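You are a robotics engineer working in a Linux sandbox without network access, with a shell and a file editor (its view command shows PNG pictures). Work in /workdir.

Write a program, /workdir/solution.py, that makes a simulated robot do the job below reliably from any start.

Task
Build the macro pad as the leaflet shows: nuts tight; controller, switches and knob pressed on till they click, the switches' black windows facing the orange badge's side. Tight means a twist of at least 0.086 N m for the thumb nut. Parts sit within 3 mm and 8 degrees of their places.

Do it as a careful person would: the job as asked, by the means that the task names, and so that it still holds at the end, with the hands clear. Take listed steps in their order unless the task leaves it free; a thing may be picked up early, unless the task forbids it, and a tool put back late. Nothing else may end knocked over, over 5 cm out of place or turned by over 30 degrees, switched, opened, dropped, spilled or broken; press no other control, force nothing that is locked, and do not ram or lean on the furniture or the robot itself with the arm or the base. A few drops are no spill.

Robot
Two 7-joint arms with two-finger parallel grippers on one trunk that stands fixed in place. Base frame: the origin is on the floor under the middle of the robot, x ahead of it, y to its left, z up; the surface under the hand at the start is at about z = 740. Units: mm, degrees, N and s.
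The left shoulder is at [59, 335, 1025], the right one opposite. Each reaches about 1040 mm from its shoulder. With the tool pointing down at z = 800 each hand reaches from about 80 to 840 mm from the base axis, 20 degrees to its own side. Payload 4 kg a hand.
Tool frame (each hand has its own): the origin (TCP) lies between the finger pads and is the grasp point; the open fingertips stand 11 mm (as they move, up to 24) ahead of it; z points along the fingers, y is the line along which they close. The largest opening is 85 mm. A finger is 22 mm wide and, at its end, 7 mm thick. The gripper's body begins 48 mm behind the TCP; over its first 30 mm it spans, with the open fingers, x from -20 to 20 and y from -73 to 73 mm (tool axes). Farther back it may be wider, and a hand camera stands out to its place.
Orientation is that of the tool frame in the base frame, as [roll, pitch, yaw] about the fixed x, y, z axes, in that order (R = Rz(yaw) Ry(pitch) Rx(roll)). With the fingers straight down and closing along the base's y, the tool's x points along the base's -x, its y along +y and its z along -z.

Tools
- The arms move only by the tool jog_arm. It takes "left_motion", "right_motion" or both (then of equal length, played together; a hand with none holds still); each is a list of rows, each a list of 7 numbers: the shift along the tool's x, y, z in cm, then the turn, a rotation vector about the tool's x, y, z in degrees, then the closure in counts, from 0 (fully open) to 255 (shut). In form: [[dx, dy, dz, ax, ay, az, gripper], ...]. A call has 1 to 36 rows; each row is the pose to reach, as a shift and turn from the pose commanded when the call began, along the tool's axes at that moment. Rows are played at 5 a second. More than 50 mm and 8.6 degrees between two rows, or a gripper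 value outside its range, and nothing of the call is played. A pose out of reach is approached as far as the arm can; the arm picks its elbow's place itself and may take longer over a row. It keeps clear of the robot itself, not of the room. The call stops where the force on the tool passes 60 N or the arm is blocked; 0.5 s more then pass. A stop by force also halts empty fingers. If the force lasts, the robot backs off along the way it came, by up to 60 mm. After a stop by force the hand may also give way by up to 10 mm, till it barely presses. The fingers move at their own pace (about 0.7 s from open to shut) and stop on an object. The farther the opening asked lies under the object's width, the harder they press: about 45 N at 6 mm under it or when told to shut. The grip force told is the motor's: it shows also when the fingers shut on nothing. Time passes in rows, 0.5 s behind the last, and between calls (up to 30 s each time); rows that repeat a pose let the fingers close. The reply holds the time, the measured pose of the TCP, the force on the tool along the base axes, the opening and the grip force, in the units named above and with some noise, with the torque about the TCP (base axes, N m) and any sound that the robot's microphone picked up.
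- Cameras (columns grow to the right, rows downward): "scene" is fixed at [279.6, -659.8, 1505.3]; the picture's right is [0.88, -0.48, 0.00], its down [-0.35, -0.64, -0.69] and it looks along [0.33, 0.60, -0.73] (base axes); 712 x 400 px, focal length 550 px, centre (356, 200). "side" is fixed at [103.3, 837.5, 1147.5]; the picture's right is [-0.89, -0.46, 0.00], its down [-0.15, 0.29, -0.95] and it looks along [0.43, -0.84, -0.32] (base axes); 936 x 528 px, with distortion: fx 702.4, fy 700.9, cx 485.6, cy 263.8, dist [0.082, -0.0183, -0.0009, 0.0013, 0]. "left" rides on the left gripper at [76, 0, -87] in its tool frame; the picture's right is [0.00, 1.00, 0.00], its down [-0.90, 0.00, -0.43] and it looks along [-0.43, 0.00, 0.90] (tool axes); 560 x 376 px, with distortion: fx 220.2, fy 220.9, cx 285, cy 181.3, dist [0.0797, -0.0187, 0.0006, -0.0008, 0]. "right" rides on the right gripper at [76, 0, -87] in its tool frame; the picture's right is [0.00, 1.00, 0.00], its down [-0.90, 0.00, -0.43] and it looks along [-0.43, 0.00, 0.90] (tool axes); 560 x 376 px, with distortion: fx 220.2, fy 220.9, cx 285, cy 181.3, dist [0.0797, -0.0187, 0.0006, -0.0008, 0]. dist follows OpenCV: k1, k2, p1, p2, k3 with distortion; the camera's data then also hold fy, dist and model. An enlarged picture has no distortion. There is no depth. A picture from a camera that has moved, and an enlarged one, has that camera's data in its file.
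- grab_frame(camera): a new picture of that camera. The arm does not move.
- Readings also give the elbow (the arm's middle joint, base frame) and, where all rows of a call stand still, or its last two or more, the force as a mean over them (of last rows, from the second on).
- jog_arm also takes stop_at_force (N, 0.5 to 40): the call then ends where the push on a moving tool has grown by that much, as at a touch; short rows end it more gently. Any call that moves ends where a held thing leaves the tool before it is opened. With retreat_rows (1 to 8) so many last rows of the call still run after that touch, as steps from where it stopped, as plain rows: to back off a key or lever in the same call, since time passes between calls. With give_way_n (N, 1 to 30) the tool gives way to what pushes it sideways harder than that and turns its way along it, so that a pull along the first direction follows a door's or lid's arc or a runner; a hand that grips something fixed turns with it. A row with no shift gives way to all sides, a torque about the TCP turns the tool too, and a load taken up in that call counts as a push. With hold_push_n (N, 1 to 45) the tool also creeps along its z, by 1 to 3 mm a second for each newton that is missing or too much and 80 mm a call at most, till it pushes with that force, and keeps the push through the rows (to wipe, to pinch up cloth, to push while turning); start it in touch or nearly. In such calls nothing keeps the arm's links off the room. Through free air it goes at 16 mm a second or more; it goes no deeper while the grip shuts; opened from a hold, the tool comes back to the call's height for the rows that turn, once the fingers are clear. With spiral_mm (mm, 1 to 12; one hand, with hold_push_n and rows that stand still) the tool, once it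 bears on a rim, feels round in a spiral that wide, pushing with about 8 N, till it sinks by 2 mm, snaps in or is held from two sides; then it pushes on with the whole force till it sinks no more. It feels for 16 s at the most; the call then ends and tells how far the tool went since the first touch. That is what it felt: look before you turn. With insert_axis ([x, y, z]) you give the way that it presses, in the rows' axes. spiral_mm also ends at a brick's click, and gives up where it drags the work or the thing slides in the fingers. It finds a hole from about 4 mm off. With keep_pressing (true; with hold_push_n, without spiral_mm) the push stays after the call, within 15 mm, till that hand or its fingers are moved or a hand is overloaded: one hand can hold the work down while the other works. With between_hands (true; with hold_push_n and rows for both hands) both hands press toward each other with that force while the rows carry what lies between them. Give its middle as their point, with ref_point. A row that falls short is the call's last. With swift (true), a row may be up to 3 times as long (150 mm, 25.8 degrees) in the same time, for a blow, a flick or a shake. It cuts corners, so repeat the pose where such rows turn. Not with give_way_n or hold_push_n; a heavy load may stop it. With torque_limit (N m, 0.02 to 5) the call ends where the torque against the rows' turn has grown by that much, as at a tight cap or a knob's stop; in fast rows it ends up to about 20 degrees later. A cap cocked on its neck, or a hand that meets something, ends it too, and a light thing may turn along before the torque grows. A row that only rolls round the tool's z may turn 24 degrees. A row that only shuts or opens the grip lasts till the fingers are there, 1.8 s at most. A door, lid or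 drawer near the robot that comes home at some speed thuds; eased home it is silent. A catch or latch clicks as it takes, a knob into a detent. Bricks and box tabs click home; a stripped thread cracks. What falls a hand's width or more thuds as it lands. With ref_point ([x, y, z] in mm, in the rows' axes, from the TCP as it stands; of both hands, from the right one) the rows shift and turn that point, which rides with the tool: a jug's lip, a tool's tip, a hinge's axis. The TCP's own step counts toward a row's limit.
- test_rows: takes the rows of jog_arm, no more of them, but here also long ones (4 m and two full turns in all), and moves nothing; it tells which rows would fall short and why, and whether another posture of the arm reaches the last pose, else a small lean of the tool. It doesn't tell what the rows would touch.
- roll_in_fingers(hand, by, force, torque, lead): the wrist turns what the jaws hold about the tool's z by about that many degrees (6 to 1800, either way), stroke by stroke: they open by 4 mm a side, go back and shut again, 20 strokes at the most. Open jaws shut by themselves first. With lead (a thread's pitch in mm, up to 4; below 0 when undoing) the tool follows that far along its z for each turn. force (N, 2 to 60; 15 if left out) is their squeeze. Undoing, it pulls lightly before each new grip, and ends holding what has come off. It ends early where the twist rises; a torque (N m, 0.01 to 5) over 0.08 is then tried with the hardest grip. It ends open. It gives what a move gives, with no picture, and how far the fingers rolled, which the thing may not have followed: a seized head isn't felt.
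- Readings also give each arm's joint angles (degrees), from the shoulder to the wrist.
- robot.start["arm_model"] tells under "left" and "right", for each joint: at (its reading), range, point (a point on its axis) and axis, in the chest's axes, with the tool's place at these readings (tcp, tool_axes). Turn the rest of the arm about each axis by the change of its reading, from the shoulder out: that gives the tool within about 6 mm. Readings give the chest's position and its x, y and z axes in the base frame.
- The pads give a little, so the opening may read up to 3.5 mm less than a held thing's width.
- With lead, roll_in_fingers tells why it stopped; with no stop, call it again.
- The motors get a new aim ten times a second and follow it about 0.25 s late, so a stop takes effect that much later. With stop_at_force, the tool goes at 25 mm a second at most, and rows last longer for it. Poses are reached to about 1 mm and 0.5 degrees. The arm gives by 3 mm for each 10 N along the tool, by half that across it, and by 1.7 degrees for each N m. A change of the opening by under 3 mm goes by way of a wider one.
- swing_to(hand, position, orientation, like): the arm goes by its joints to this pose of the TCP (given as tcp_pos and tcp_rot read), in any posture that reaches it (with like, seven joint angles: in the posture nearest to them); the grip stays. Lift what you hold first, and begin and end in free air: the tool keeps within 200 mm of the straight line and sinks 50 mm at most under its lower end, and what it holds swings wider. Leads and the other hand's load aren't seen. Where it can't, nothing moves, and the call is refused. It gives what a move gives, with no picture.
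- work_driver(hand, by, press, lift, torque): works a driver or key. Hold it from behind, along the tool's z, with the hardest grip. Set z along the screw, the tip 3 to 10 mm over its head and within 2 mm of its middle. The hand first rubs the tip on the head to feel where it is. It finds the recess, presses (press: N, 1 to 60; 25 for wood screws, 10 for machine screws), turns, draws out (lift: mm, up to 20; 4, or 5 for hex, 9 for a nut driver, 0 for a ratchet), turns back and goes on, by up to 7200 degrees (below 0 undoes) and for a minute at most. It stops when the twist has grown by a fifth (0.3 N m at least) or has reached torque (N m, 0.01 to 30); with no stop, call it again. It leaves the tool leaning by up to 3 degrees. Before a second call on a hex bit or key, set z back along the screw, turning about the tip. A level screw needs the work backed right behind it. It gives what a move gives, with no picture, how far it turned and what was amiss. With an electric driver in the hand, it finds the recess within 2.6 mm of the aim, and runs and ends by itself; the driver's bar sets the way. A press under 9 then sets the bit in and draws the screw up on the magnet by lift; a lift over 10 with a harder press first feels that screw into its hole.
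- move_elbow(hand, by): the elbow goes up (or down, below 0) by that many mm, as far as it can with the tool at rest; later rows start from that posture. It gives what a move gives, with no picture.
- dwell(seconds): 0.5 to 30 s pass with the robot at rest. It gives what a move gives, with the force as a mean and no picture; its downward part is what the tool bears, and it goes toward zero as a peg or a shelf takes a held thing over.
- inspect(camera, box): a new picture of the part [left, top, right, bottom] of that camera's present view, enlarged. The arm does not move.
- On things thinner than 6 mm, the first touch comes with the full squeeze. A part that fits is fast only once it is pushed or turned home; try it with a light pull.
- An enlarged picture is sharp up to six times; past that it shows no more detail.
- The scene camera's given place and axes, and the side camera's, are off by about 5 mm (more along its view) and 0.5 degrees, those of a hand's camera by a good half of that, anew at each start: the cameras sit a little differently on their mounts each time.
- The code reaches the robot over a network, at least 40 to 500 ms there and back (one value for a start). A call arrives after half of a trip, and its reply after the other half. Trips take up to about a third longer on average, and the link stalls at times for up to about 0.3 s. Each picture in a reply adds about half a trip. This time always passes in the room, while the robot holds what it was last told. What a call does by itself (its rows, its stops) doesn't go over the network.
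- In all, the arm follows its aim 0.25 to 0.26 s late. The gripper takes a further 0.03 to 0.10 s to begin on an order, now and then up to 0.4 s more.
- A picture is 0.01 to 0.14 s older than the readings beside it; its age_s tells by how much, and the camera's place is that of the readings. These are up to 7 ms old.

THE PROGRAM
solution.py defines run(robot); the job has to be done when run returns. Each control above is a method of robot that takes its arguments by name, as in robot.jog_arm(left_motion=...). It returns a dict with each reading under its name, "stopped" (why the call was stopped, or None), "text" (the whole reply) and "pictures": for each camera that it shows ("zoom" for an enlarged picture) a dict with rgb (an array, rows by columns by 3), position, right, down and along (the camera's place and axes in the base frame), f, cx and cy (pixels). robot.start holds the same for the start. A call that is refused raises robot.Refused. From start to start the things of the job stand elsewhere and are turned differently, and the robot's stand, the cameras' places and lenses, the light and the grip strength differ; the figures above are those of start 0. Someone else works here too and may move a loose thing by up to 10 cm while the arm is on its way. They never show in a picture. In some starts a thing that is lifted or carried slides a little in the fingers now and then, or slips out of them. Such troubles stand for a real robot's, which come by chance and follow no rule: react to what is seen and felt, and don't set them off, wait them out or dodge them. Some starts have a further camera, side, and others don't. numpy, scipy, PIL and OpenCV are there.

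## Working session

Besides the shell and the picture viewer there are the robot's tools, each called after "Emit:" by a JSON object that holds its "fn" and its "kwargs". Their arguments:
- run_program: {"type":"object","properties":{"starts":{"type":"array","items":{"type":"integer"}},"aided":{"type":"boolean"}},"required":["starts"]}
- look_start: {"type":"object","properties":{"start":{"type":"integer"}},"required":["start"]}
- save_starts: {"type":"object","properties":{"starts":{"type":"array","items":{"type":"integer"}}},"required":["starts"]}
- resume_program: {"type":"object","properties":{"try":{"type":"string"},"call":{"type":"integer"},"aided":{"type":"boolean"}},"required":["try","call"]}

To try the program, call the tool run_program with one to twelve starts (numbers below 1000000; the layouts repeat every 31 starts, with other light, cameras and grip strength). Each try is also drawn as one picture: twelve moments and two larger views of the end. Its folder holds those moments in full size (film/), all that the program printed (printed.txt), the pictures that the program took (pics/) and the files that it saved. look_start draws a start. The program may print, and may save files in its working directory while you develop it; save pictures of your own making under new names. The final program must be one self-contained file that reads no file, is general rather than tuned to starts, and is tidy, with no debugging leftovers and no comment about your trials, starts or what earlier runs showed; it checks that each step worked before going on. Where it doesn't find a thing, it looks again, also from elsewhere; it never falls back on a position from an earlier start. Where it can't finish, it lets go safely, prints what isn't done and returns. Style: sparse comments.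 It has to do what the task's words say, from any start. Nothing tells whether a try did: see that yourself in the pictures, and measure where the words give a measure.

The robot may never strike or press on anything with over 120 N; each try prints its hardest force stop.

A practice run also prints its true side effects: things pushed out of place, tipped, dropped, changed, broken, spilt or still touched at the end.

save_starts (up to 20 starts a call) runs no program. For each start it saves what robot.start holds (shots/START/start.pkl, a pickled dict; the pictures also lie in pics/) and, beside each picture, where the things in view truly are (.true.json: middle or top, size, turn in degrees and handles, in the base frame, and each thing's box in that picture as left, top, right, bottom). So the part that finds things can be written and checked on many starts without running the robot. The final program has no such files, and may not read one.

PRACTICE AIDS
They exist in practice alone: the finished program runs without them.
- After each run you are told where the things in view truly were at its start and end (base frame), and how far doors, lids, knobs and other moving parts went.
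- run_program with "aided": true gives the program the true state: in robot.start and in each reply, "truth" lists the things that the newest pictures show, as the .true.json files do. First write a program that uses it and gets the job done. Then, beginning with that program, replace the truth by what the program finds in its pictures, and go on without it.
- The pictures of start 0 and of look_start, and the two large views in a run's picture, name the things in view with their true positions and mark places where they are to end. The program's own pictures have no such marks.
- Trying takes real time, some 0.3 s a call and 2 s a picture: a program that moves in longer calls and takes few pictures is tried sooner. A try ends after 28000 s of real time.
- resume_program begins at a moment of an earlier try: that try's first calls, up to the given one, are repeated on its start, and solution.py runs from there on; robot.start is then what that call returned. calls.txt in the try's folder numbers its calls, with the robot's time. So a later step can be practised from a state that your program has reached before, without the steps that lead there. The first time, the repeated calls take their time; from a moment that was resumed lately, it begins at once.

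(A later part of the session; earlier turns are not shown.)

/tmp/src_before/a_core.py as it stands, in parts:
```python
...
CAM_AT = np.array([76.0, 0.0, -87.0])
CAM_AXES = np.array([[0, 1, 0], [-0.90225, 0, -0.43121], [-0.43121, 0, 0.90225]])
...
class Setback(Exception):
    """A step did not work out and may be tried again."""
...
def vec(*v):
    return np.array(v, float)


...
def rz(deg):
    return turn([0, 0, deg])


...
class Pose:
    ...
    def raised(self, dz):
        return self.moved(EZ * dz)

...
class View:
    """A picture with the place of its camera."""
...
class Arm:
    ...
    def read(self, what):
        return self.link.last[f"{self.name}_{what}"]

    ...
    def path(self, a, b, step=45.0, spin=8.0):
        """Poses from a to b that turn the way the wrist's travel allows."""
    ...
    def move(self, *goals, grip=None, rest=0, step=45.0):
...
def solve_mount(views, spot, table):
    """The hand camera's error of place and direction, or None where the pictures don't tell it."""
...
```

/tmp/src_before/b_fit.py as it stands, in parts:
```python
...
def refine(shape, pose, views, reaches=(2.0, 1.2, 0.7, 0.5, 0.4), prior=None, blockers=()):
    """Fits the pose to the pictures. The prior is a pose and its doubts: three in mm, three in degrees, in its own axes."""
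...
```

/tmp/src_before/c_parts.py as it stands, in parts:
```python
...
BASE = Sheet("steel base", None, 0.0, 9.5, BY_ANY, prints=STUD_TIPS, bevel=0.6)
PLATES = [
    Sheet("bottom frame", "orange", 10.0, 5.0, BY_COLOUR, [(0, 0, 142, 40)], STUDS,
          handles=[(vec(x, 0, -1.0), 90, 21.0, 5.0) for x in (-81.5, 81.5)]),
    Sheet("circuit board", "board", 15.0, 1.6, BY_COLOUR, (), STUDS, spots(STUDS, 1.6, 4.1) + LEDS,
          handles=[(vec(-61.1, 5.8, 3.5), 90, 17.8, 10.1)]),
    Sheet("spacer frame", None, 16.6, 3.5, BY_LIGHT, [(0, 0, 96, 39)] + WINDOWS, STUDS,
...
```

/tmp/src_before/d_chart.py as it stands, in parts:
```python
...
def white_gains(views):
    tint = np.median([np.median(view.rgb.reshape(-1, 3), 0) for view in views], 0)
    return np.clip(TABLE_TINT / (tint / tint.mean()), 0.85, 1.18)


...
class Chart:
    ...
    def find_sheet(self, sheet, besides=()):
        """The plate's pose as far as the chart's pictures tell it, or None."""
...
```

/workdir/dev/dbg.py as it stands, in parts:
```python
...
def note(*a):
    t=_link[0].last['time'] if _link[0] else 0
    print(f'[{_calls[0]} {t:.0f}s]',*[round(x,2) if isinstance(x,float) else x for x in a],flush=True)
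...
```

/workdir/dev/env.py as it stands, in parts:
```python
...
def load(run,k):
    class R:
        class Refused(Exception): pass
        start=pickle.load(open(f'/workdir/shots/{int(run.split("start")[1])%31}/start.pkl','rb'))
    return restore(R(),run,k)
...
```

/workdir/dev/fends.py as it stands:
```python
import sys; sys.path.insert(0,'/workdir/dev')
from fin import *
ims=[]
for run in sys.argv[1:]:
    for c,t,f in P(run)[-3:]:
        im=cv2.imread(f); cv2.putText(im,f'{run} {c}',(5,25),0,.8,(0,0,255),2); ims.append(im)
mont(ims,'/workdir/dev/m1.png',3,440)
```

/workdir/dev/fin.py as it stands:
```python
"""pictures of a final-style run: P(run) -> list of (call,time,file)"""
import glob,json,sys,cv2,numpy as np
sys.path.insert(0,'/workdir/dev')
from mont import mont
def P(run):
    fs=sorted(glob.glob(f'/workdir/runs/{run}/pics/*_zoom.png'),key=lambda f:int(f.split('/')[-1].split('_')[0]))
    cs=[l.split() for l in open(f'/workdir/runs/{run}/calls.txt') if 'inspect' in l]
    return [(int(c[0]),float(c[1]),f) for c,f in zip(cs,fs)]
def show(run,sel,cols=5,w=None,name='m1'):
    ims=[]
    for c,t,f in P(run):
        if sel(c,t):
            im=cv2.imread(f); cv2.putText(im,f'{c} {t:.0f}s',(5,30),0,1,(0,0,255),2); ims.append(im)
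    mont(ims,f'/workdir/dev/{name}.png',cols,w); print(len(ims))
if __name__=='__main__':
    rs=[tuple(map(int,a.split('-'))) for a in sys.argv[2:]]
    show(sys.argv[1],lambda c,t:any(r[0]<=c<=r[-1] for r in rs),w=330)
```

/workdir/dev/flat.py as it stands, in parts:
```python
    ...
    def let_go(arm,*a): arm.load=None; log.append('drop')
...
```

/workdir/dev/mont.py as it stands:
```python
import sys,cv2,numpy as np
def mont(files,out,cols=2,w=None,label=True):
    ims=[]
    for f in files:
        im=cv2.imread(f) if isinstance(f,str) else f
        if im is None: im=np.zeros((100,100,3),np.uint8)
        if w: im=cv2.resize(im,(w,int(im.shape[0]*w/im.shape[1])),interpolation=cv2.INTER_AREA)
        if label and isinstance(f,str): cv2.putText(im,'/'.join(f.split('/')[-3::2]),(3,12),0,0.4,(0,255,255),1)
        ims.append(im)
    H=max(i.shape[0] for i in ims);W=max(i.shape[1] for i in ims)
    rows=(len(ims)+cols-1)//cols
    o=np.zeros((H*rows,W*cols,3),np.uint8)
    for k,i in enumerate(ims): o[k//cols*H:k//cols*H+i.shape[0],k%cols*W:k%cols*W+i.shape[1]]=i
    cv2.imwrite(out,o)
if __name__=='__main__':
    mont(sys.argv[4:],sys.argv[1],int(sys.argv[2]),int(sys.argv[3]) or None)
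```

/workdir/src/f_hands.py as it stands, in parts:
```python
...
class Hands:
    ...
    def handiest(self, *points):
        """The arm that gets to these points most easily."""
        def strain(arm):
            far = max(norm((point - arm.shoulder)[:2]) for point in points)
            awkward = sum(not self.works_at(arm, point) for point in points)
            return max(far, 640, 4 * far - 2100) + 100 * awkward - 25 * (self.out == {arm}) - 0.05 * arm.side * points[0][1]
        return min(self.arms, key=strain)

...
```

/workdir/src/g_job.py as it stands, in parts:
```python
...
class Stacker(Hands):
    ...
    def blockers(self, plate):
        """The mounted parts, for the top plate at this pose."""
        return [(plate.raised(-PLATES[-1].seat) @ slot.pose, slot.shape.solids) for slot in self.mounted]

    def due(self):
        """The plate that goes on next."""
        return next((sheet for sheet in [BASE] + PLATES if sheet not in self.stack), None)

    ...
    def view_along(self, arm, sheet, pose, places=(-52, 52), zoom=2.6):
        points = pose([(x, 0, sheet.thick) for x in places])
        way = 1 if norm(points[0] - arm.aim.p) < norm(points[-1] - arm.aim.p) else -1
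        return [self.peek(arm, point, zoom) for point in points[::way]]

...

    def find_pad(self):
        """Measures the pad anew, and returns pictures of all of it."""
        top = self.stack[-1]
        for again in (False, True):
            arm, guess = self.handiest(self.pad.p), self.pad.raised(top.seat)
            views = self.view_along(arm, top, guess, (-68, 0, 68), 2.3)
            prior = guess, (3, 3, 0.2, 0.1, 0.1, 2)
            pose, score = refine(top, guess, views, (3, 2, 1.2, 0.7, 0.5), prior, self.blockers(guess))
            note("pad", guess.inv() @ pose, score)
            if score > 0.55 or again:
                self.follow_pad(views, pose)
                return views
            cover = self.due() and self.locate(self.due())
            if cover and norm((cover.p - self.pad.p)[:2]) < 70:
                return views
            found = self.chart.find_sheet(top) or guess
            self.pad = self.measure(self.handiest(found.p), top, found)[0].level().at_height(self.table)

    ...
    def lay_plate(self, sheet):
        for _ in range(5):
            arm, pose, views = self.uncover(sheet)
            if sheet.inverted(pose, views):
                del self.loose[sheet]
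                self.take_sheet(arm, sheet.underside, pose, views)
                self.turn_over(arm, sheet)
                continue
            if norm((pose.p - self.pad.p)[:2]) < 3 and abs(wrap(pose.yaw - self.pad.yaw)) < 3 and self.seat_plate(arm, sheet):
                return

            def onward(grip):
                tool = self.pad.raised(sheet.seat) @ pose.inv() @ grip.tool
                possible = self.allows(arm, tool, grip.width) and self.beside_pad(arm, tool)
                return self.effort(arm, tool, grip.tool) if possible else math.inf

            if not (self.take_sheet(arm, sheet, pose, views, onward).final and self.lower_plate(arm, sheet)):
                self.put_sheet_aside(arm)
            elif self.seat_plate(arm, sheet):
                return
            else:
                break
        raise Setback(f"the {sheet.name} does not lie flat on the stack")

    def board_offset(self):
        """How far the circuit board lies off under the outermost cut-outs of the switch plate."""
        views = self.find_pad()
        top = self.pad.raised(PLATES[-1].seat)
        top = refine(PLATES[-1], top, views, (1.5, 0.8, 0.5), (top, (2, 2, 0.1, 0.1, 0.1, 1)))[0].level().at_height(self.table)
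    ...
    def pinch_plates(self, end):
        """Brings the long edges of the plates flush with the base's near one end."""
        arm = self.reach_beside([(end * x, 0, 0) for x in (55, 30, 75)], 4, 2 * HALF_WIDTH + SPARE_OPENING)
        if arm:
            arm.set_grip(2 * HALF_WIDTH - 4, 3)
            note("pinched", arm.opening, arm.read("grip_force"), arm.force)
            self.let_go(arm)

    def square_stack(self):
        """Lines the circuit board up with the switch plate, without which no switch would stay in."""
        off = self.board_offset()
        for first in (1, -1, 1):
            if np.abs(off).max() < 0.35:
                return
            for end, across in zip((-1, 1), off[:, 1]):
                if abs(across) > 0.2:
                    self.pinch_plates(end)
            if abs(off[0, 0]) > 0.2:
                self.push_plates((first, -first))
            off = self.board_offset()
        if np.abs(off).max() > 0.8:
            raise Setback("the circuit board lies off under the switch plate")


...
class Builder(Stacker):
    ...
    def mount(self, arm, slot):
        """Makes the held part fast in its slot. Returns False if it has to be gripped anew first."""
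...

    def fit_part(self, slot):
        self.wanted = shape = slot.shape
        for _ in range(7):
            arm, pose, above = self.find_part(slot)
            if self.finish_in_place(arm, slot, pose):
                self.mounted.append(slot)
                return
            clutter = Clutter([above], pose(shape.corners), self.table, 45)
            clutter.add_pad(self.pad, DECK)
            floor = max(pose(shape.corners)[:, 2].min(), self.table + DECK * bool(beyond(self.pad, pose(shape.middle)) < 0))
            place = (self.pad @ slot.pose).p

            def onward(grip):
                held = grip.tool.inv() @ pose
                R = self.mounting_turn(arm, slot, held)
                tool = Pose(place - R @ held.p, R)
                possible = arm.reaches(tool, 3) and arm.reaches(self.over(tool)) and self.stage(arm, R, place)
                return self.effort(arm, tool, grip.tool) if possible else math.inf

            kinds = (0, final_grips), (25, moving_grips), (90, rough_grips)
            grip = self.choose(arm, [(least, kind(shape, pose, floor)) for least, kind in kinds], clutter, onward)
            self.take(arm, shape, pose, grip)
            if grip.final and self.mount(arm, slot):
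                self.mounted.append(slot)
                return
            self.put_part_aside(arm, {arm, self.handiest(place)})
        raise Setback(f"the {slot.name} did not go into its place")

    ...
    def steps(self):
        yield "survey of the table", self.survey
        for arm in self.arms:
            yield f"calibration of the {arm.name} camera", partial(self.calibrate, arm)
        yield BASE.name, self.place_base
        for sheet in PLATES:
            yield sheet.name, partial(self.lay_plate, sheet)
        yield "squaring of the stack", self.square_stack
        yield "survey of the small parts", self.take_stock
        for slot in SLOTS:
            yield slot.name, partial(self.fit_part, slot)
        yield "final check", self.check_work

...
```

View /workdir/dev/m1.png

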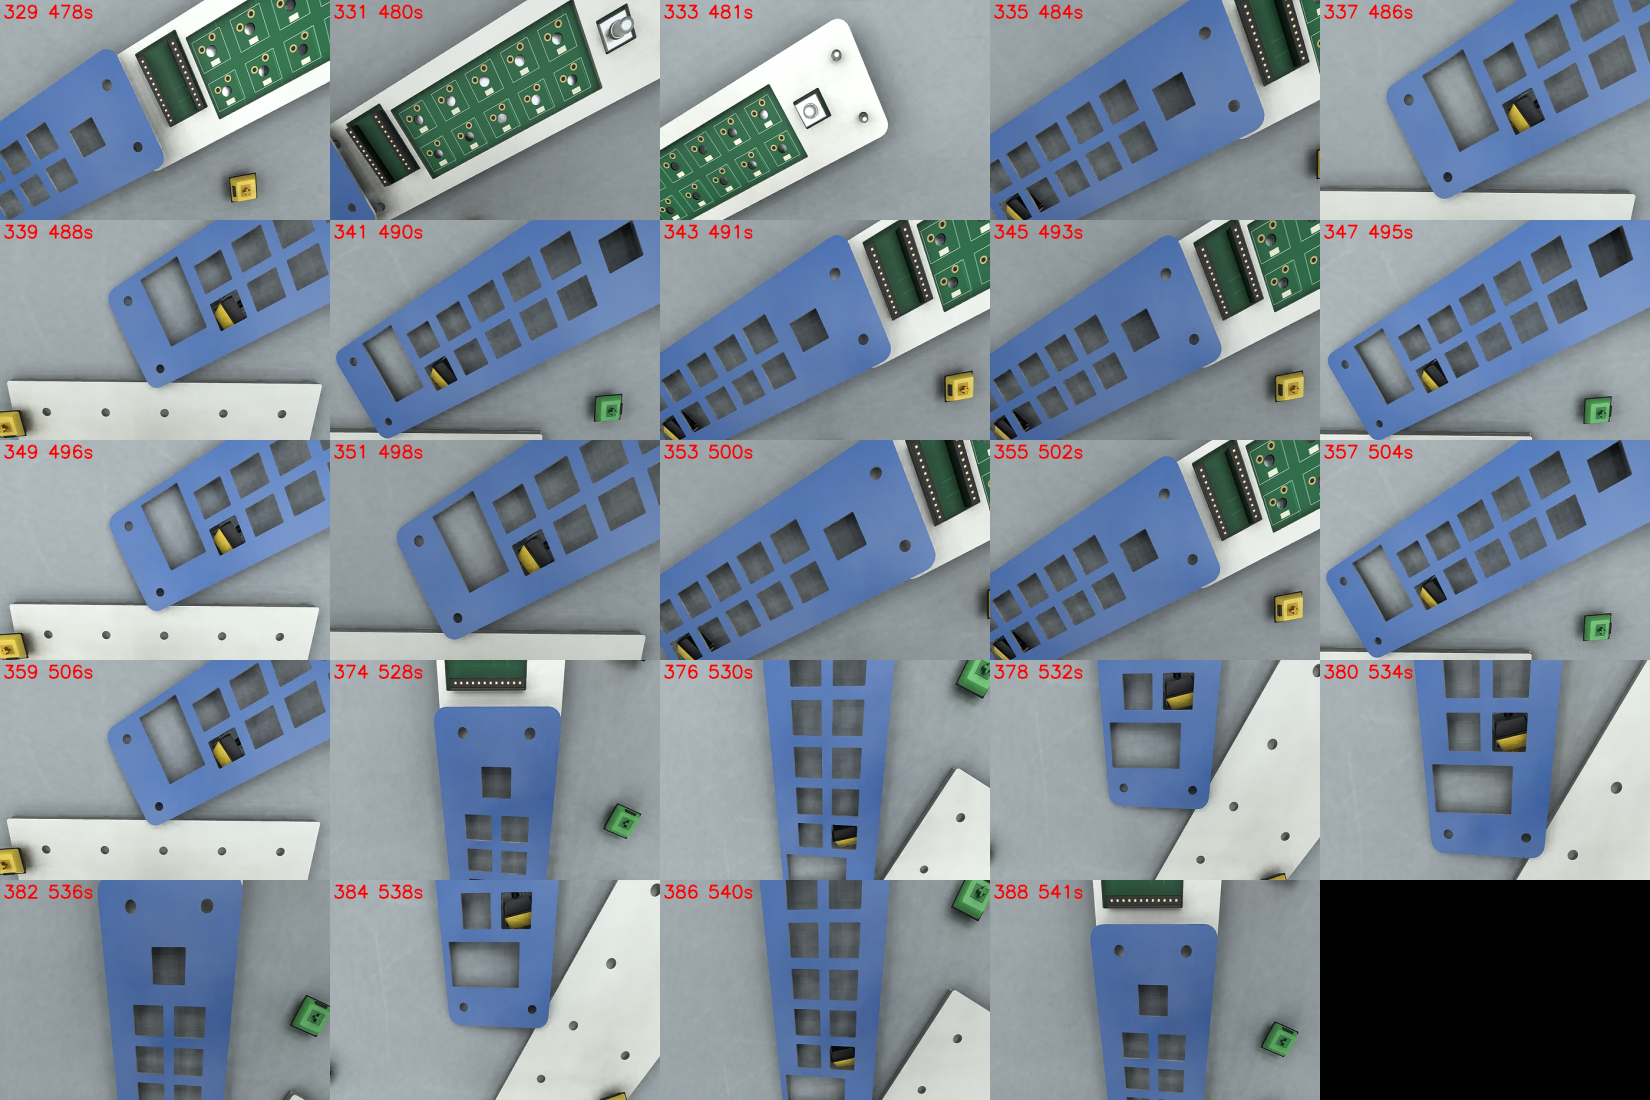

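```bash
cd /workdir && python3 - <<'E'
import sys
sys.path.insert(0,'/workdir/dev'); from ed import *
rep('g_job','''    def find_pad(self):
        """Measures the pad anew, and returns pictures of all of it."""
        top = self.stack[-1]
        for again in (False, True):
            arm, guess = self.handiest(self.pad.p), self.pad.raised(top.seat)
            views = self.view_along(arm, top, guess, (-68, 0, 68), 2.3)
            prior = guess, (3, 3, 0.2, 0.1, 0.1, 2)
            pose, score = refine(top, guess, views, (3, 2, 1.2, 0.7, 0.5), prior, self.blockers(guess))
''','''    def fit_stacked(self, sheet, views):
        guess = self.pad.raised(sheet.seat)
        return refine(sheet, guess, views, (3, 2, 1.2, 0.7, 0.5), (guess, (3, 3, 0.2, 0.1, 0.1, 2)), self.blockers(guess))

    def find_pad(self):
        """Measures the pad anew, and returns pictures of all of it."""
        top = self.stack[-1]
        for again in (False, True):
            arm, guess = self.handiest(self.pad.p), self.pad.raised(top.seat)
            views = self.view_along(arm, top, guess, (-68, 0, 68), 2.3)
            pose, score = self.fit_stacked(top, views)
''')
rep('g_job','''                return views
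            found = self.chart.find_sheet(top) or guess
''','''                return views
            if top is not BASE and not self.mounted and self.fit_stacked(self.stack[-2], views)[1] > 0.65:
                raise Setback(f"the {self.stack.pop().name} has come off the stack")
            found = self.chart.find_sheet(top) or guess
''')
rep('g_job','''        raise Setback(f"the {sheet.name} does not lie flat on the stack")
''','''        raise Setback(f"the {sheet.name} does not lie flat on the stack")

    def stack_up_to(self, sheet):
        while sheet not in self.stack:
            self.lay_plate(self.due())
''')
rep('g_job','''            note("pinched", arm.opening, arm.read("grip_force"), arm.force)
            self.let_go(arm)
''','''            note("pinched", arm.opening, arm.read("grip_force"), arm.force)
            self.let_go(arm)
            arm.move(arm.aim.raised(25))
''')
rep('g_job','''no switch would stay in."""
''','''no switch would stay in."""
        self.stack_up_to(PLATES[-1])
''')
rep('g_job','''    def fit_part(self, slot):
''','''    def fit_part(self, slot):
        if self.due():
            self.square_stack()
''')
rep('g_job','partial(self.lay_plate, sheet)','partial(self.stack_up_to, sheet)')
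E
sed -n '/^class View/,/def project/p' src/a_core.py; grep -n "CAM_AT =\|CAM_AXES" src/a_core.py; python3 dev/fin.py 042_start19 1-56 >/dev/null; python3 -c "
import sys; sys.path.insert(0,'dev'); from fin import *
print([c for c,t,f in P('042_start19')][:30])"
```

```text
class View:
    """A picture with the place of its camera."""

    def __init__(self, picture, arm=None):
        self.rgb = np.ascontiguousarray(picture["rgb"])
        self.f = vec(picture["f"], picture.get("fy") or picture["f"])
        self.c = vec(picture["cx"], picture["cy"])
        self.dist = picture.get("dist")
        self.size = vec(*self.rgb.shape[1::-1])
        self.cache = {}
        self.tool = None
        if arm is None:
            self.pos = np.array(picture["position"], float)
            self.axes = np.array([picture[k] for k in ("right", "down", "along")], float)
        else:
            self.tool, self.opening, self.hand = arm.pose, arm.opening, arm.name
            self.mount(arm.mount)
            self.balance(arm.white)

    def balance(self, gains):
        self.rgb = np.clip(self.rgb * gains + 0.5, 0, 255).astype(np.uint8)

    def mount(self, error, slip=np.zeros(6)):
        R = turn(slip[3:]) @ self.tool.R
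        self.pos = self.tool.p + slip[:3] + R @ (CAM_AT + error[:3])
        self.axes = CAM_AXES @ (R @ turn(error[3:])).T

    def project(self, points):
15:CAM_AT = np.array([76.0, 0.0, -87.0])
16:CAM_AXES = np.array([[0, 1, 0], [-0.90225, 0, -0.43121], [-0.43121, 0, 0.90225]])
158:        self.axes = CAM_AXES @ (R @ turn(error[3:])).T
[6, 7, 9, 10, 12, 13, 15, 16, 18, 19, 21, 22, 28, 30, 32, 34, 36, 38, 44, 46, 48, 50, 52, 54, 56, 58, 70, 72, 76, 78]
```

```bash
cd /workdir && cat > dev/fviews.py <<'E'
exec(open('/workdir/dev/env.py').read())
import json,types
from fin import P
note=lambda *a:None
def FV(run):
    """views of a final-style run by call; FV(run)(calls, hand)"""
    ps={c:f for c,t,f in P(run)}; order=list(ps)
    def view(c,arm,opening=85.0):
        d=json.load(open(ps[c][:-3]+'json')); d['rgb']=cv2.imread(ps[c])[...,::-1]
        ax=np.array([d[k] for k in ('right','down','along')]); R=Rotation.from_matrix(ax.T@CAM_AXES).as_matrix()
        arm.pose=Pose(vec(*d['position'])-R@CAM_AT,R); arm.opening=opening
        v=View(d,arm); v.n=c; return v
    arms={}
    for k,h in enumerate(('left','right')):
        a=arms[h]=types.SimpleNamespace(name=h,mount=np.zeros(6),white=np.ones(3))
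        a.white=white_gains([view(c,a) for c in order[k:12:2]])
        vs=[view(c,a) for c in order[12+6*k:18+6*k]]
        spot=vs[0].tool((0,0,70)); a.table=spot[2]; a.mount=solve_mount(vs,spot,spot[2])
    f=lambda calls,h,opening=85.0:[view(c,arms[h],opening) for c in calls]
    f.table=arms['right'].table; f.arms=arms
    return f
E
cat > /tmp/t.py <<'E'
exec(open('/workdir/dev/fviews.py').read())
F=FV('042_start19'); print(F.table,[a.mount.round(2) for a in F.arms.values()])
pad=Pose((404,-37.5,F.table),rz(117))
def fit(sheet,views):
    g=pad.raised(sheet.seat); return refine(sheet,g,views,(3,2,1.2,.7,.5),(g,(3,3,.2,.1,.1,2)),[])
for calls in ([276,278,280],[298,300,302],[329,331,333]):
  for h in ('left','right'):
    vs=F(calls,h); print(calls,h,[(s.name,round(fit(s,vs)[1],2)) for s in PLATES[1:]])
E
timeout 300 python3 /tmp/t.py
```

```text
738.8194890543168 [array([ 0.77,  1.56, -4.16,  0.13, -0.26,  0.16]), array([ 2.04,  0.35,  1.98, -0.03,  0.07, -0.04])]
[276, 278, 280] left [('circuit board', 0.16), ('spacer frame', 0.33), ('switch plate', 0.42)]
[276, 278, 280] right [('circuit board', 0.29), ('spacer frame', 0.44), ('switch plate', 0.9)]
[298, 300, 302] left [('circuit board', 0.17), ('spacer frame', 0.45), ('switch plate', 0.01)]
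[298, 300, 302] right [('circuit board', 0.27), ('spacer frame', 0.84), ('switch plate', 0.01)]
[329, 331, 333] left [('circuit board', 0.15), ('spacer frame', 0.41), ('switch plate', 0.01)]
[329, 331, 333] right [('circuit board', 0.26), ('spacer frame', 0.78), ('switch plate', 0.01)]
```

```bash
cd /workdir && grep -n "stack_up_to\|fit_stacked\|raised(25))" src/g_job.py && (timeout 500 python3 dev/mock.py 5 2>&1 | grep -i "result\|error") ; python3 dev/final.py && cp solution.py keep/final_043.py
```

```text
196:    def fit_stacked(self, sheet, views):
206:            pose, score = self.fit_stacked(top, views)
214:            if top is not BASE and not self.mounted and self.fit_stacked(self.stack[-2], views)[1] > 0.65:
386:    def stack_up_to(self, sheet):
432:            arm.move(arm.aim.raised(25))
436:        self.stack_up_to(PLATES[-1])
644:        arm.move(arm.aim.raised(25))
794:            yield sheet.name, partial(self.stack_up_to, sheet)
RESULT 5 time 1071.6000000000022 bad 0
unused ['run'] attrs set()
undefined {'trouble', 'refusal'}
2445 lines; over 130: 0 over 140: 0 max 130
```

Emit:
{"fn": "run_program", "kwargs": {"starts": [20,21,22,23]}}

```text
start 20: the program ran to its end; ended at 1572 s after 869 calls; force stops 0; side effects: none; picture: runs/043_start20/film.png
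truly, at the start (base frame, mm): steel base middle [493.0, 12.0, 754.0], turned -93.0 degrees; bottom frame middle [649.0, 259.0, 754.0], turned -86.0 degrees; pad circuit board middle [805.0, 234.0, 759.0], turned -16.0 degrees; spacer frame middle [479.0, 248.0, 754.0], turned -86.0 degrees; switch plate middle [733.0, 265.0, 753.0], turned -86.0 degrees; thumb nut middle [559.0, -15.0, 745.0], turned -163.0 degrees; thumb nut middle [756.0, -199.0, 745.0], turned -118.0 degrees; thumb nut middle [655.0, 69.0, 745.0], turned -50.0 degrees; thumb nut middle [679.0, -137.0, 749.0], turned 101.0 degrees; plug-in controller middle [448.0, -125.0, 746.0], turned 168.0 degrees; pad switch middle [642.0, -374.0, 747.0], turned -106.0 degrees; pad switch middle [477.0, -354.0, 752.0], turned 148.0 degrees; pad switch middle [715.0, -291.0, 752.0], turned 13.0 degrees; pad switch middle [623.0, -19.0, 747.0], turned 175.0 degrees; pad switch middle [585.0, 31.0, 747.0], turned 45.0 degrees; pad switch middle [644.0, -278.0, 751.0], turned 74.0 degrees
truly, at the end (base frame, mm): steel base middle [490.0, 14.0, 754.0], turned -95.0 degrees; bottom frame middle [490.0, 14.0, 752.0], turned -95.0 degrees; pad circuit board middle [490.0, 14.0, 765.0], turned -95.0 degrees; spacer frame middle [490.0, 14.0, 758.0], turned -95.0 degrees; switch plate middle [490.0, 14.0, 761.0], turned -95.0 degrees; thumb nut middle [516.0, 94.0, 767.0], turned -96.0 degrees; thumb nut middle [497.0, -69.0, 767.0], turned 102.0 degrees; thumb nut middle [478.0, 97.0, 767.0], turned -4.0 degrees; thumb nut middle [467.0, -67.0, 767.0], turned -40.0 degrees; plug-in controller middle [502.0, 74.0, 767.0], turned -95.0 degrees; pad switch middle [480.0, 15.0, 761.0], turned -95.0 degrees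; pad switch middle [497.0, -6.0, 761.0], turned -95.0 degrees; pad switch middle [482.0, 34.0, 761.0], turned -95.0 degrees; pad switch middle [503.0, 51.0, 761.0], turned -95.0 degrees; pad switch middle [484.0, 53.0, 761.0], turned -95.0 degrees; pad switch middle [496.0, -24.0, 761.0], turned -95.0 degrees
thumb nut 2: the thumb nut 2 did not come tight
yellow switch 3: the yellow switch slipped out of the fingers
yellow switch 5: the yellow switch slipped out of the fingers
The macro pad is built.

start 21: the program ran to its end; ended at 1731 s after 910 calls; force stops 0; side effects: none; picture: runs/043_start21/film.png
truly, at the start (base frame, mm): steel base middle [446.0, 9.0, 754.0], turned 81.0 degrees; bottom frame middle [654.0, 278.0, 754.0], turned -86.0 degrees; pad circuit board middle [569.0, 272.0, 762.0], turned -86.0 degrees; spacer frame middle [484.0, 266.0, 754.0], turned -86.0 degrees; switch plate middle [738.0, 284.0, 753.0], turned -86.0 degrees; thumb nut middle [585.0, -290.0, 745.0], turned 71.0 degrees; thumb nut middle [621.0, -57.0, 745.0], turned -4.0 degrees; thumb nut middle [345.0, -261.0, 745.0], turned 130.0 degrees; thumb nut middle [727.0, -357.0, 745.0], turned 138.0 degrees; plug-in controller middle [649.0, 99.0, 746.0], turned -113.0 degrees; pad switch middle [438.0, -341.0, 747.0], turned -171.0 degrees; pad switch middle [578.0, -97.0, 747.0], turned -13.0 degrees; pad switch middle [684.0, -88.0, 747.0], turned 94.0 degrees; pad switch middle [746.0, 60.0, 747.0], turned -107.0 degrees; pad switch middle [621.0, -191.0, 752.0], turned 117.0 degrees; pad switch middle [751.0, -283.0, 747.0], turned -131.0 degrees
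truly, at the end (base frame, mm): steel base middle [446.0, 8.0, 754.0], turned 80.0 degrees; bottom frame middle [446.0, 8.0, 752.0], turned 80.0 degrees; pad circuit board middle [446.0, 8.0, 765.0], turned 80.0 degrees; spacer frame middle [446.0, 8.0, 758.0], turned 80.0 degrees; switch plate middle [446.0, 8.0, 761.0], turned 80.0 degrees; thumb nut middle [450.0, -76.0, 767.0], turned 108.0 degrees; thumb nut middle [475.0, 86.0, 767.0], turned -71.0 degrees; thumb nut middle [413.0, -69.0, 767.0], turned 169.0 degrees; thumb nut middle [445.0, 92.0, 767.0], turned 122.0 degrees; plug-in controller middle [429.0, -51.0, 767.0], turned 80.0 degrees; pad switch middle [440.0, 28.0, 761.0], turned 80.0 degrees; pad switch middle [462.0, 44.0, 761.0], turned 80.0 degrees; pad switch middle [433.0, -9.0, 761.0], turned 80.0 degrees; pad switch middle [452.0, -13.0, 761.0], turned 79.0 degrees; pad switch middle [443.0, 47.0, 761.0], turned 80.0 degrees; pad switch middle [449.0, -31.0, 761.0], turned 80.0 degrees
yellow switch 2: the yellow switch slipped out of the fingers
yellow switch 3: the yellow switch slipped out of the fingers
yellow switch 5: the yellow switch slipped out of the fingers
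The macro pad is built.

start 22: the program ran to its end; ended at 1628 s after 805 calls; force stops 0; side effects: none; picture: runs/043_start22/film.png
truly, at the start (base frame, mm): steel base middle [568.0, -92.0, 754.0], turned -94.0 degrees; bottom frame middle [749.0, 143.0, 754.0], turned -84.0 degrees; pad circuit board middle [855.0, 201.0, 763.0], turned -61.0 degrees; spacer frame middle [580.0, 125.0, 754.0], turned -84.0 degrees; switch plate middle [833.0, 153.0, 753.0], turned -84.0 degrees; thumb nut middle [724.0, -412.0, 749.0], turned -114.0 degrees; thumb nut middle [329.0, -334.0, 745.0], turned 136.0 degrees; thumb nut middle [638.0, 5.0, 745.0], turned -164.0 degrees; thumb nut middle [750.0, -179.0, 745.0], turned -62.0 degrees; plug-in controller middle [619.0, -327.0, 747.0], turned 5.0 degrees; pad switch middle [632.0, -163.0, 747.0], turned -50.0 degrees; pad switch middle [591.0, -409.0, 747.0], turned 91.0 degrees; pad switch middle [702.0, -55.0, 747.0], turned 121.0 degrees; pad switch middle [423.0, -133.0, 747.0], turned -14.0 degrees; pad switch middle [425.0, -376.0, 747.0], turned 164.0 degrees; pad switch middle [736.0, -332.0, 751.0], turned -81.0 degrees
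truly, at the end (base frame, mm): steel base middle [471.0, 0.0, 754.0], turned -96.0 degrees; bottom frame middle [471.0, 0.0, 752.0], turned -95.0 degrees; pad circuit board middle [471.0, 0.0, 765.0], turned -95.0 degrees; spacer frame middle [471.0, 0.0, 758.0], turned -95.0 degrees; switch plate middle [471.0, 0.0, 761.0], turned -95.0 degrees; thumb nut middle [478.0, -83.0, 767.0], turned -48.0 degrees; thumb nut middle [448.0, -80.0, 767.0], turned 52.0 degrees; thumb nut middle [498.0, 80.0, 767.0], turned 100.0 degrees; thumb nut middle [460.0, 83.0, 767.0], turned -67.0 degrees; plug-in controller middle [484.0, 60.0, 767.0], turned -96.0 degrees; pad switch middle [458.0, -37.0, 761.0], turned -95.0 degrees; pad switch middle [459.0, -18.0, 761.0], turned -96.0 degrees; pad switch middle [463.0, 20.0, 761.0], turned -96.0 degrees; pad switch middle [480.0, 0.0, 761.0], turned -95.0 degrees; pad switch middle [477.0, -38.0, 761.0], turned -95.0 degrees; pad switch middle [465.0, 39.0, 761.0], turned -95.0 degrees
yellow switch 3: the yellow switch slipped out of the fingers
The macro pad is built.

start 23: the program ran to its end; ended at 2177 s after 980 calls; force stops 0; side effects: none; picture: runs/043_start23/film.png
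truly, at the start (base frame, mm): steel base middle [627.0, 64.0, 754.0], turned -88.0 degrees; bottom frame middle [640.0, 322.0, 754.0], turned -75.0 degrees; pad circuit board middle [558.0, 300.0, 762.0], turned -75.0 degrees; spacer frame middle [476.0, 278.0, 754.0], turned -75.0 degrees; switch plate middle [722.0, 345.0, 753.0], turned -75.0 degrees; thumb nut middle [803.0, -105.0, 745.0], turned -124.0 degrees; thumb nut middle [773.0, -198.0, 750.0], turned -164.0 degrees; thumb nut middle [679.0, -175.0, 751.0], turned -118.0 degrees; thumb nut middle [746.0, -104.0, 749.0], turned -176.0 degrees; plug-in controller middle [704.0, -165.0, 750.0], turned 128.0 degrees; pad switch middle [721.0, -9.0, 747.0], turned -43.0 degrees; pad switch middle [698.0, 97.0, 747.0], turned 70.0 degrees; pad switch middle [520.0, -98.0, 748.0], turned 151.0 degrees; pad switch middle [378.0, -174.0, 747.0], turned -34.0 degrees; pad switch middle [525.0, 61.0, 747.0], turned -78.0 degrees; pad switch middle [507.0, -173.0, 748.0], turned -14.0 degrees
truly, at the end (base frame, mm): steel base middle [451.0, -55.0, 754.0], turned -133.0 degrees; bottom frame middle [451.0, -55.0, 752.0], turned -133.0 degrees; pad circuit board middle [451.0, -55.0, 765.0], turned -133.0 degrees; spacer frame middle [451.0, -54.0, 758.0], turned -133.0 degrees; switch plate middle [451.0, -54.0, 761.0], turned -133.0 degrees; thumb nut middle [493.0, 18.0, 767.0], turned -118.0 degrees; thumb nut middle [384.0, -104.0, 767.0], turned -55.0 degrees; thumb nut middle [406.0, -125.0, 767.0], turned -115.0 degrees; thumb nut middle [521.0, -8.0, 767.0], turned 115.0 degrees; plug-in controller middle [498.0, -15.0, 767.0], turned -133.0 degrees; pad switch middle [431.0, -62.0, 761.0], turned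 -133.0 degrees; pad switch middle [471.0, -47.0, 761.0], turned -134.0 degrees; pad switch middle [484.0, -33.0, 761.0], turned -133.0 degrees; pad switch middle [444.0, -48.0, 761.0], turned -133.0 degrees; pad switch middle [432.0, -89.0, 761.0], turned -133.0 degrees; pad switch middle [470.0, -20.0, 761.0], turned -133.0 degrees
green switch 2: no green switch is in sight
yellow switch 2: the yellow switch slipped out of the fingers
yellow switch 7: the yellow switch slipped out of the fingers
yellow switch 7: the fingers did not get the yellow switch
The macro pad is built.
```

```bash
cd /workdir && python3 dev/fends.py 043_start20 043_start21 043_start22 043_start23
```

```text
(no output)
```

View /workdir/dev/m1.png

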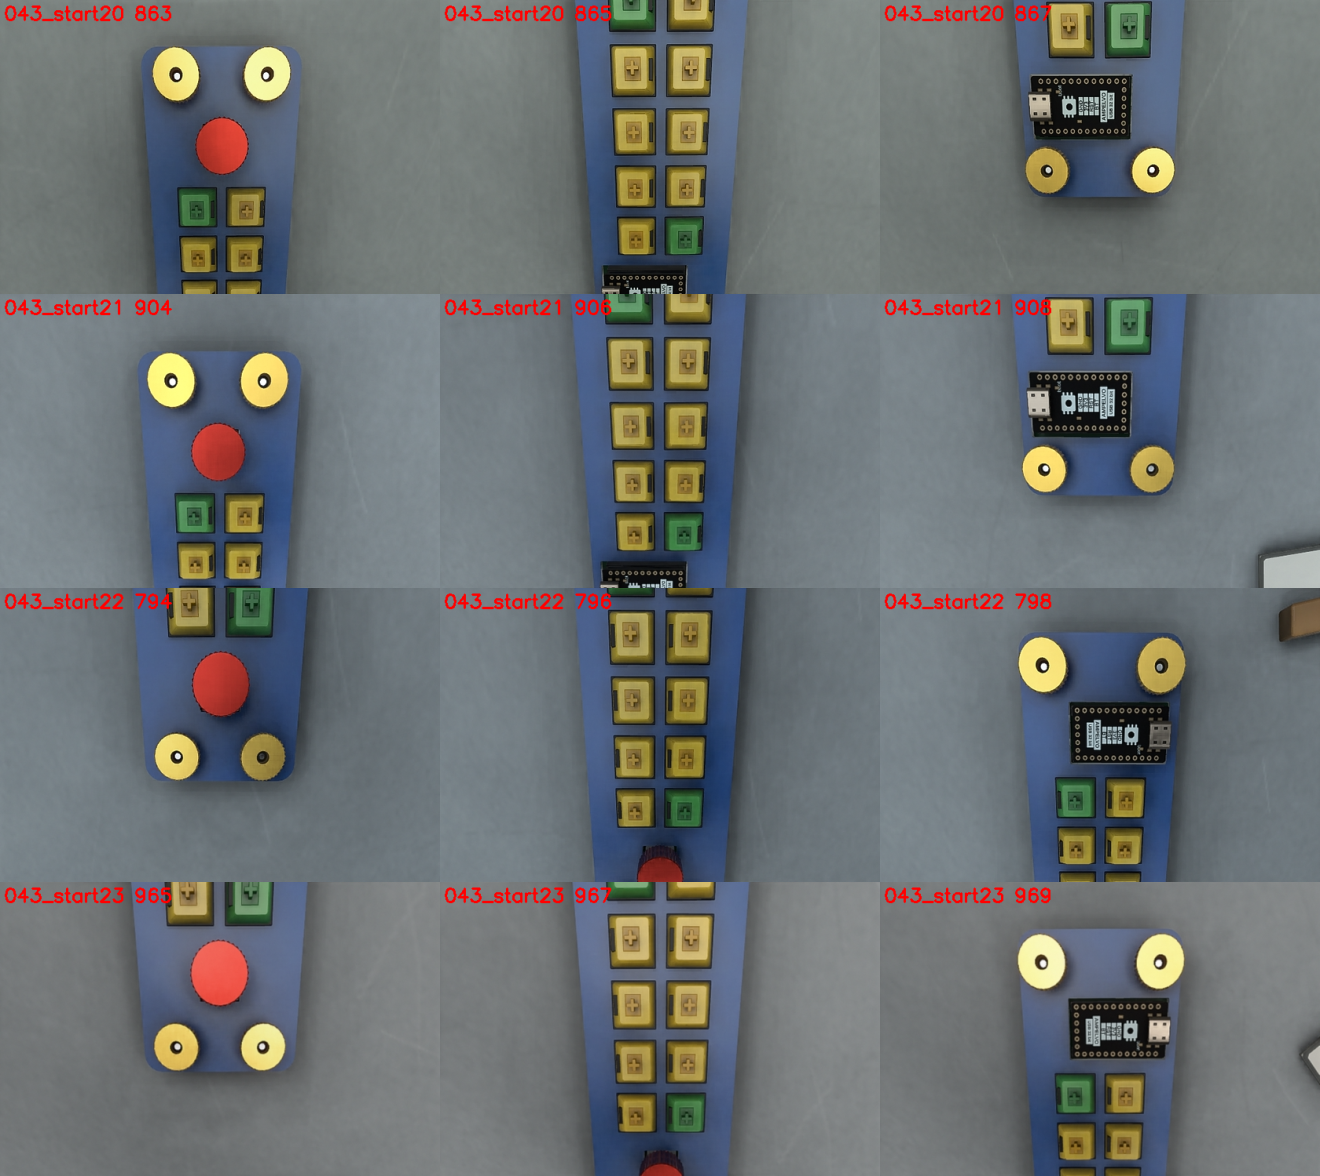

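Emit:
{"fn": "run_program", "kwargs": {"starts": [24,25,26,27]}}

```text
start 24: the program ran to its end; ended at 2144 s after 1281 calls; force stops 0; side effects: none; picture: runs/044_start24/film.png
truly, at the start (base frame, mm): steel base middle [662.0, -7.0, 754.0], turned -177.0 degrees; bottom frame middle [713.0, 208.0, 754.0], turned -79.0 degrees; pad circuit board middle [498.0, -21.0, 750.0], turned 76.0 degrees; spacer frame middle [546.0, 176.0, 754.0], turned -79.0 degrees; switch plate middle [797.0, 223.0, 753.0], turned -79.0 degrees; thumb nut middle [609.0, -90.0, 745.0], turned -89.0 degrees; thumb nut middle [637.0, -341.0, 745.0], turned 82.0 degrees; thumb nut middle [729.0, -476.0, 745.0], turned 20.0 degrees; thumb nut middle [692.0, -137.0, 745.0], turned -19.0 degrees; plug-in controller middle [639.0, -188.0, 746.0], turned 89.0 degrees; pad switch middle [679.0, -440.0, 749.0], turned -159.0 degrees; pad switch middle [623.0, 87.0, 747.0], turned 67.0 degrees; pad switch middle [400.0, -177.0, 747.0], turned -31.0 degrees; pad switch middle [725.0, -65.0, 747.0], turned -101.0 degrees; pad switch middle [795.0, -199.0, 747.0], turned 148.0 degrees; pad switch middle [412.0, -318.0, 747.0], turned -47.0 degrees
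truly, at the end (base frame, mm): steel base middle [401.0, 28.0, 754.0], turned 93.0 degrees; bottom frame middle [401.0, 28.0, 752.0], turned 93.0 degrees; pad circuit board middle [401.0, 28.0, 765.0], turned 93.0 degrees; spacer frame middle [401.0, 28.0, 758.0], turned 93.0 degrees; switch plate middle [401.0, 28.0, 761.0], turned 93.0 degrees; thumb nut middle [386.0, -54.0, 767.0], turned -158.0 degrees; thumb nut middle [424.0, -53.0, 767.0], turned 170.0 degrees; thumb nut middle [382.0, 110.0, 767.0], turned 177.0 degrees; thumb nut middle [412.0, 111.0, 767.0], turned 31.0 degrees; plug-in controller middle [397.0, -33.0, 767.0], turned 93.0 degrees; pad switch middle [408.0, 66.0, 761.0], turned 93.0 degrees; pad switch middle [392.0, 8.0, 761.0], turned 93.0 degrees; pad switch middle [393.0, -11.0, 761.0], turned 93.0 degrees; pad switch middle [409.0, 47.0, 761.0], turned 93.0 degrees; pad switch middle [412.0, -10.0, 761.0], turned 93.0 degrees; pad switch middle [389.0, 65.0, 761.0], turned 92.0 degrees
spacer frame: the spacer frame slipped out of the fingers
spacer frame: the spacer frame slipped out of the fingers
spacer frame: the spacer frame slipped out of the fingers
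switch plate: the switch plate slipped out of the fingers
switch plate: the fingers did not get the switch plate
switch plate: the switch plate lay where the fingers could not get at it
switch plate: the switch plate lay where the fingers could not get at it
switch plate: the switch plate slipped out of the fingers
thumb nut 3: the thumb nut slipped out of the fingers
thumb nut 4: the thumb nut 4 did not come tight
green switch 2: the green switch slipped out of the fingers
yellow switch 4: the yellow switch slipped out of the fingers
knob: the knob slipped out of the fingers
The macro pad is built.

start 25: the program ran to its end; ended at 1678 s after 838 calls; force stops 0; side effects: none; picture: runs/044_start25/film.png
truly, at the start (base frame, mm): steel base middle [686.0, -24.0, 754.0], turned 164.0 degrees; bottom frame middle [660.0, 230.0, 754.0], turned -104.0 degrees; pad circuit board middle [765.0, 187.0, 763.0], turned 54.0 degrees; spacer frame middle [495.0, 272.0, 754.0], turned -104.0 degrees; switch plate middle [742.0, 209.0, 753.0], turned -104.0 degrees; thumb nut middle [706.0, -421.0, 745.0], turned -38.0 degrees; thumb nut middle [424.0, -254.0, 745.0], turned 4.0 degrees; thumb nut middle [534.0, -87.0, 745.0], turned -155.0 degrees; thumb nut middle [778.0, -373.0, 747.0], turned -70.0 degrees; plug-in controller middle [567.0, -140.0, 746.0], turned 127.0 degrees; pad switch middle [617.0, -140.0, 747.0], turned -148.0 degrees; pad switch middle [482.0, -163.0, 747.0], turned 69.0 degrees; pad switch middle [514.0, -24.0, 747.0], turned -72.0 degrees; pad switch middle [749.0, -223.0, 751.0], turned -147.0 degrees; pad switch middle [580.0, -365.0, 748.0], turned -4.0 degrees; pad switch middle [682.0, -344.0, 751.0], turned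 -114.0 degrees
truly, at the end (base frame, mm): steel base middle [445.0, 23.0, 754.0], turned -137.0 degrees; bottom frame middle [445.0, 23.0, 752.0], turned -137.0 degrees; pad circuit board middle [445.0, 23.0, 765.0], turned -137.0 degrees; spacer frame middle [445.0, 23.0, 758.0], turned -137.0 degrees; switch plate middle [445.0, 23.0, 761.0], turned -137.0 degrees; thumb nut middle [492.0, 93.0, 767.0], turned 49.0 degrees; thumb nut middle [375.0, -22.0, 767.0], turned -40.0 degrees; thumb nut middle [518.0, 65.0, 767.0], turned -94.0 degrees; thumb nut middle [395.0, -44.0, 767.0], turned 26.0 degrees; plug-in controller middle [494.0, 59.0, 767.0], turned -136.0 degrees; pad switch middle [437.0, 3.0, 761.0], turned -137.0 degrees; pad switch middle [451.0, 16.0, 761.0], turned -137.0 degrees; pad switch middle [465.0, 29.0, 761.0], turned -137.0 degrees; pad switch middle [438.0, 30.0, 761.0], turned -137.0 degrees; pad switch middle [423.0, -10.0, 761.0], turned -137.0 degrees; pad switch middle [466.0, 56.0, 761.0], turned -137.0 degrees
thumb nut 4: the fingers did not get the thumb nut
The macro pad is built.

start 26: the program ran to its end; ended at 2371 s after 1122 calls; force stops 0; side effects: none; picture: runs/044_start26/film.png
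truly, at the start (base frame, mm): steel base middle [541.0, 49.0, 754.0], turned -166.0 degrees; bottom frame middle [680.0, 297.0, 754.0], turned -91.0 degrees; pad circuit board middle [595.0, 298.0, 762.0], turned -91.0 degrees; spacer frame middle [510.0, 299.0, 754.0], turned -91.0 degrees; switch plate middle [765.0, 296.0, 753.0], turned -91.0 degrees; thumb nut middle [740.0, -260.0, 747.0], turned 78.0 degrees; thumb nut middle [677.0, 88.0, 745.0], turned -63.0 degrees; thumb nut middle [401.0, -114.0, 745.0], turned 45.0 degrees; thumb nut middle [374.0, -172.0, 745.0], turned -35.0 degrees; plug-in controller middle [660.0, -78.0, 746.0], turned 149.0 degrees; pad switch middle [609.0, -45.0, 747.0], turned -115.0 degrees; pad switch middle [728.0, 45.0, 747.0], turned 109.0 degrees; pad switch middle [547.0, -274.0, 755.0], turned -55.0 degrees; pad switch middle [447.0, -34.0, 747.0], turned -163.0 degrees; pad switch middle [539.0, -42.0, 747.0], turned -119.0 degrees; pad switch middle [438.0, -118.0, 747.0], turned 178.0 degrees
truly, at the end (base frame, mm): steel base middle [540.0, 50.0, 754.0], turned -166.0 degrees; bottom frame middle [541.0, 50.0, 752.0], turned -166.0 degrees; pad circuit board middle [541.0, 50.0, 765.0], turned -166.0 degrees; spacer frame middle [541.0, 50.0, 758.0], turned -166.0 degrees; switch plate middle [541.0, 50.0, 761.0], turned -166.0 degrees; thumb nut middle [616.0, 88.0, 767.0], turned 55.0 degrees; thumb nut middle [625.0, 51.0, 767.0], turned -73.0 degrees; thumb nut middle [457.0, 45.0, 767.0], turned 27.0 degrees; thumb nut middle [464.0, 16.0, 767.0], turned -106.0 degrees; plug-in controller middle [602.0, 58.0, 767.0], turned -166.0 degrees; pad switch middle [561.0, 45.0, 761.0], turned -165.0 degrees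; pad switch middle [543.0, 41.0, 761.0], turned -166.0 degrees; pad switch middle [557.0, 64.0, 761.0], turned -166.0 degrees; pad switch middle [520.0, 54.0, 761.0], turned -166.0 degrees; pad switch middle [506.0, 31.0, 761.0], turned -166.0 degrees; pad switch middle [575.0, 68.0, 761.0], turned -166.0 degrees
thumb nut 3: the thumb nut slipped out of the fingers
thumb nut 4: no thumb nut is in sight
thumb nut 4: no thumb nut is in sight
thumb nut 4: the fingers did not get the thumb nut
yellow switch 8: the fingers did not get the yellow switch
The macro pad is built.

start 27: the program ran to its end; ended at 1882 s after 1179 calls; force stops 0; side effects: none; picture: runs/044_start27/film.png
truly, at the start (base frame, mm): steel base middle [566.0, 35.0, 754.0], turned 5.0 degrees; bottom frame middle [672.0, 260.0, 754.0], turned -65.0 degrees; pad circuit board middle [595.0, 224.0, 762.0], turned -65.0 degrees; spacer frame middle [518.0, 189.0, 754.0], turned -65.0 degrees; switch plate middle [749.0, 295.0, 753.0], turned -65.0 degrees; thumb nut middle [553.0, -74.0, 745.0], turned -127.0 degrees; thumb nut middle [495.0, -79.0, 745.0], turned 31.0 degrees; thumb nut middle [673.0, -303.0, 749.0], turned 41.0 degrees; thumb nut middle [413.0, -273.0, 745.0], turned 111.0 degrees; plug-in controller middle [704.0, -74.0, 746.0], turned -177.0 degrees; pad switch middle [629.0, -372.0, 751.0], turned -125.0 degrees; pad switch middle [585.0, -117.0, 747.0], turned -11.0 degrees; pad switch middle [443.0, -400.0, 747.0], turned 97.0 degrees; pad switch middle [572.0, -431.0, 752.0], turned 89.0 degrees; pad switch middle [348.0, -179.0, 747.0], turned -118.0 degrees; pad switch middle [618.0, -99.0, 747.0], turned -6.0 degrees
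truly, at the end (base frame, mm): steel base middle [564.0, 38.0, 754.0], turned 3.0 degrees; bottom frame middle [564.0, 38.0, 752.0], turned 3.0 degrees; pad circuit board middle [564.0, 38.0, 765.0], turned 3.0 degrees; spacer frame middle [564.0, 38.0, 758.0], turned 3.0 degrees; switch plate middle [564.0, 38.0, 761.0], turned 3.0 degrees; thumb nut middle [647.0, 27.0, 767.0], turned -126.0 degrees; thumb nut middle [481.0, 52.0, 767.0], turned 95.0 degrees; thumb nut middle [645.0, 57.0, 767.0], turned -76.0 degrees; thumb nut middle [483.0, 14.0, 767.0], turned 146.0 degrees; plug-in controller middle [502.0, 41.0, 767.0], turned 4.0 degrees; pad switch middle [582.0, 49.0, 761.0], turned 3.0 degrees; pad switch middle [525.0, 45.0, 761.0], turned 3.0 degrees; pad switch middle [564.0, 29.0, 761.0], turned 3.0 degrees; pad switch middle [583.0, 30.0, 761.0], turned 3.0 degrees; pad switch middle [601.0, 50.0, 761.0], turned 3.0 degrees; pad switch middle [526.0, 26.0, 761.0], turned 4.0 degrees
thumb nut 3: the thumb nut slipped out of the fingers
yellow switch 1: the yellow switch slipped out of the fingers
yellow switch 6: the yellow switch slipped out of the fingers
yellow switch 7: the yellow switch 7 did not go into its place
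yellow switch 7: the yellow switch 7 did not go into its place
yellow switch 7: the yellow switch 7 did not go into its place
The macro pad is built.
```

```bash
cd /workdir && python3 dev/fends.py 044_start24 044_start25 044_start26 044_start27
```

```text
(no output)
```

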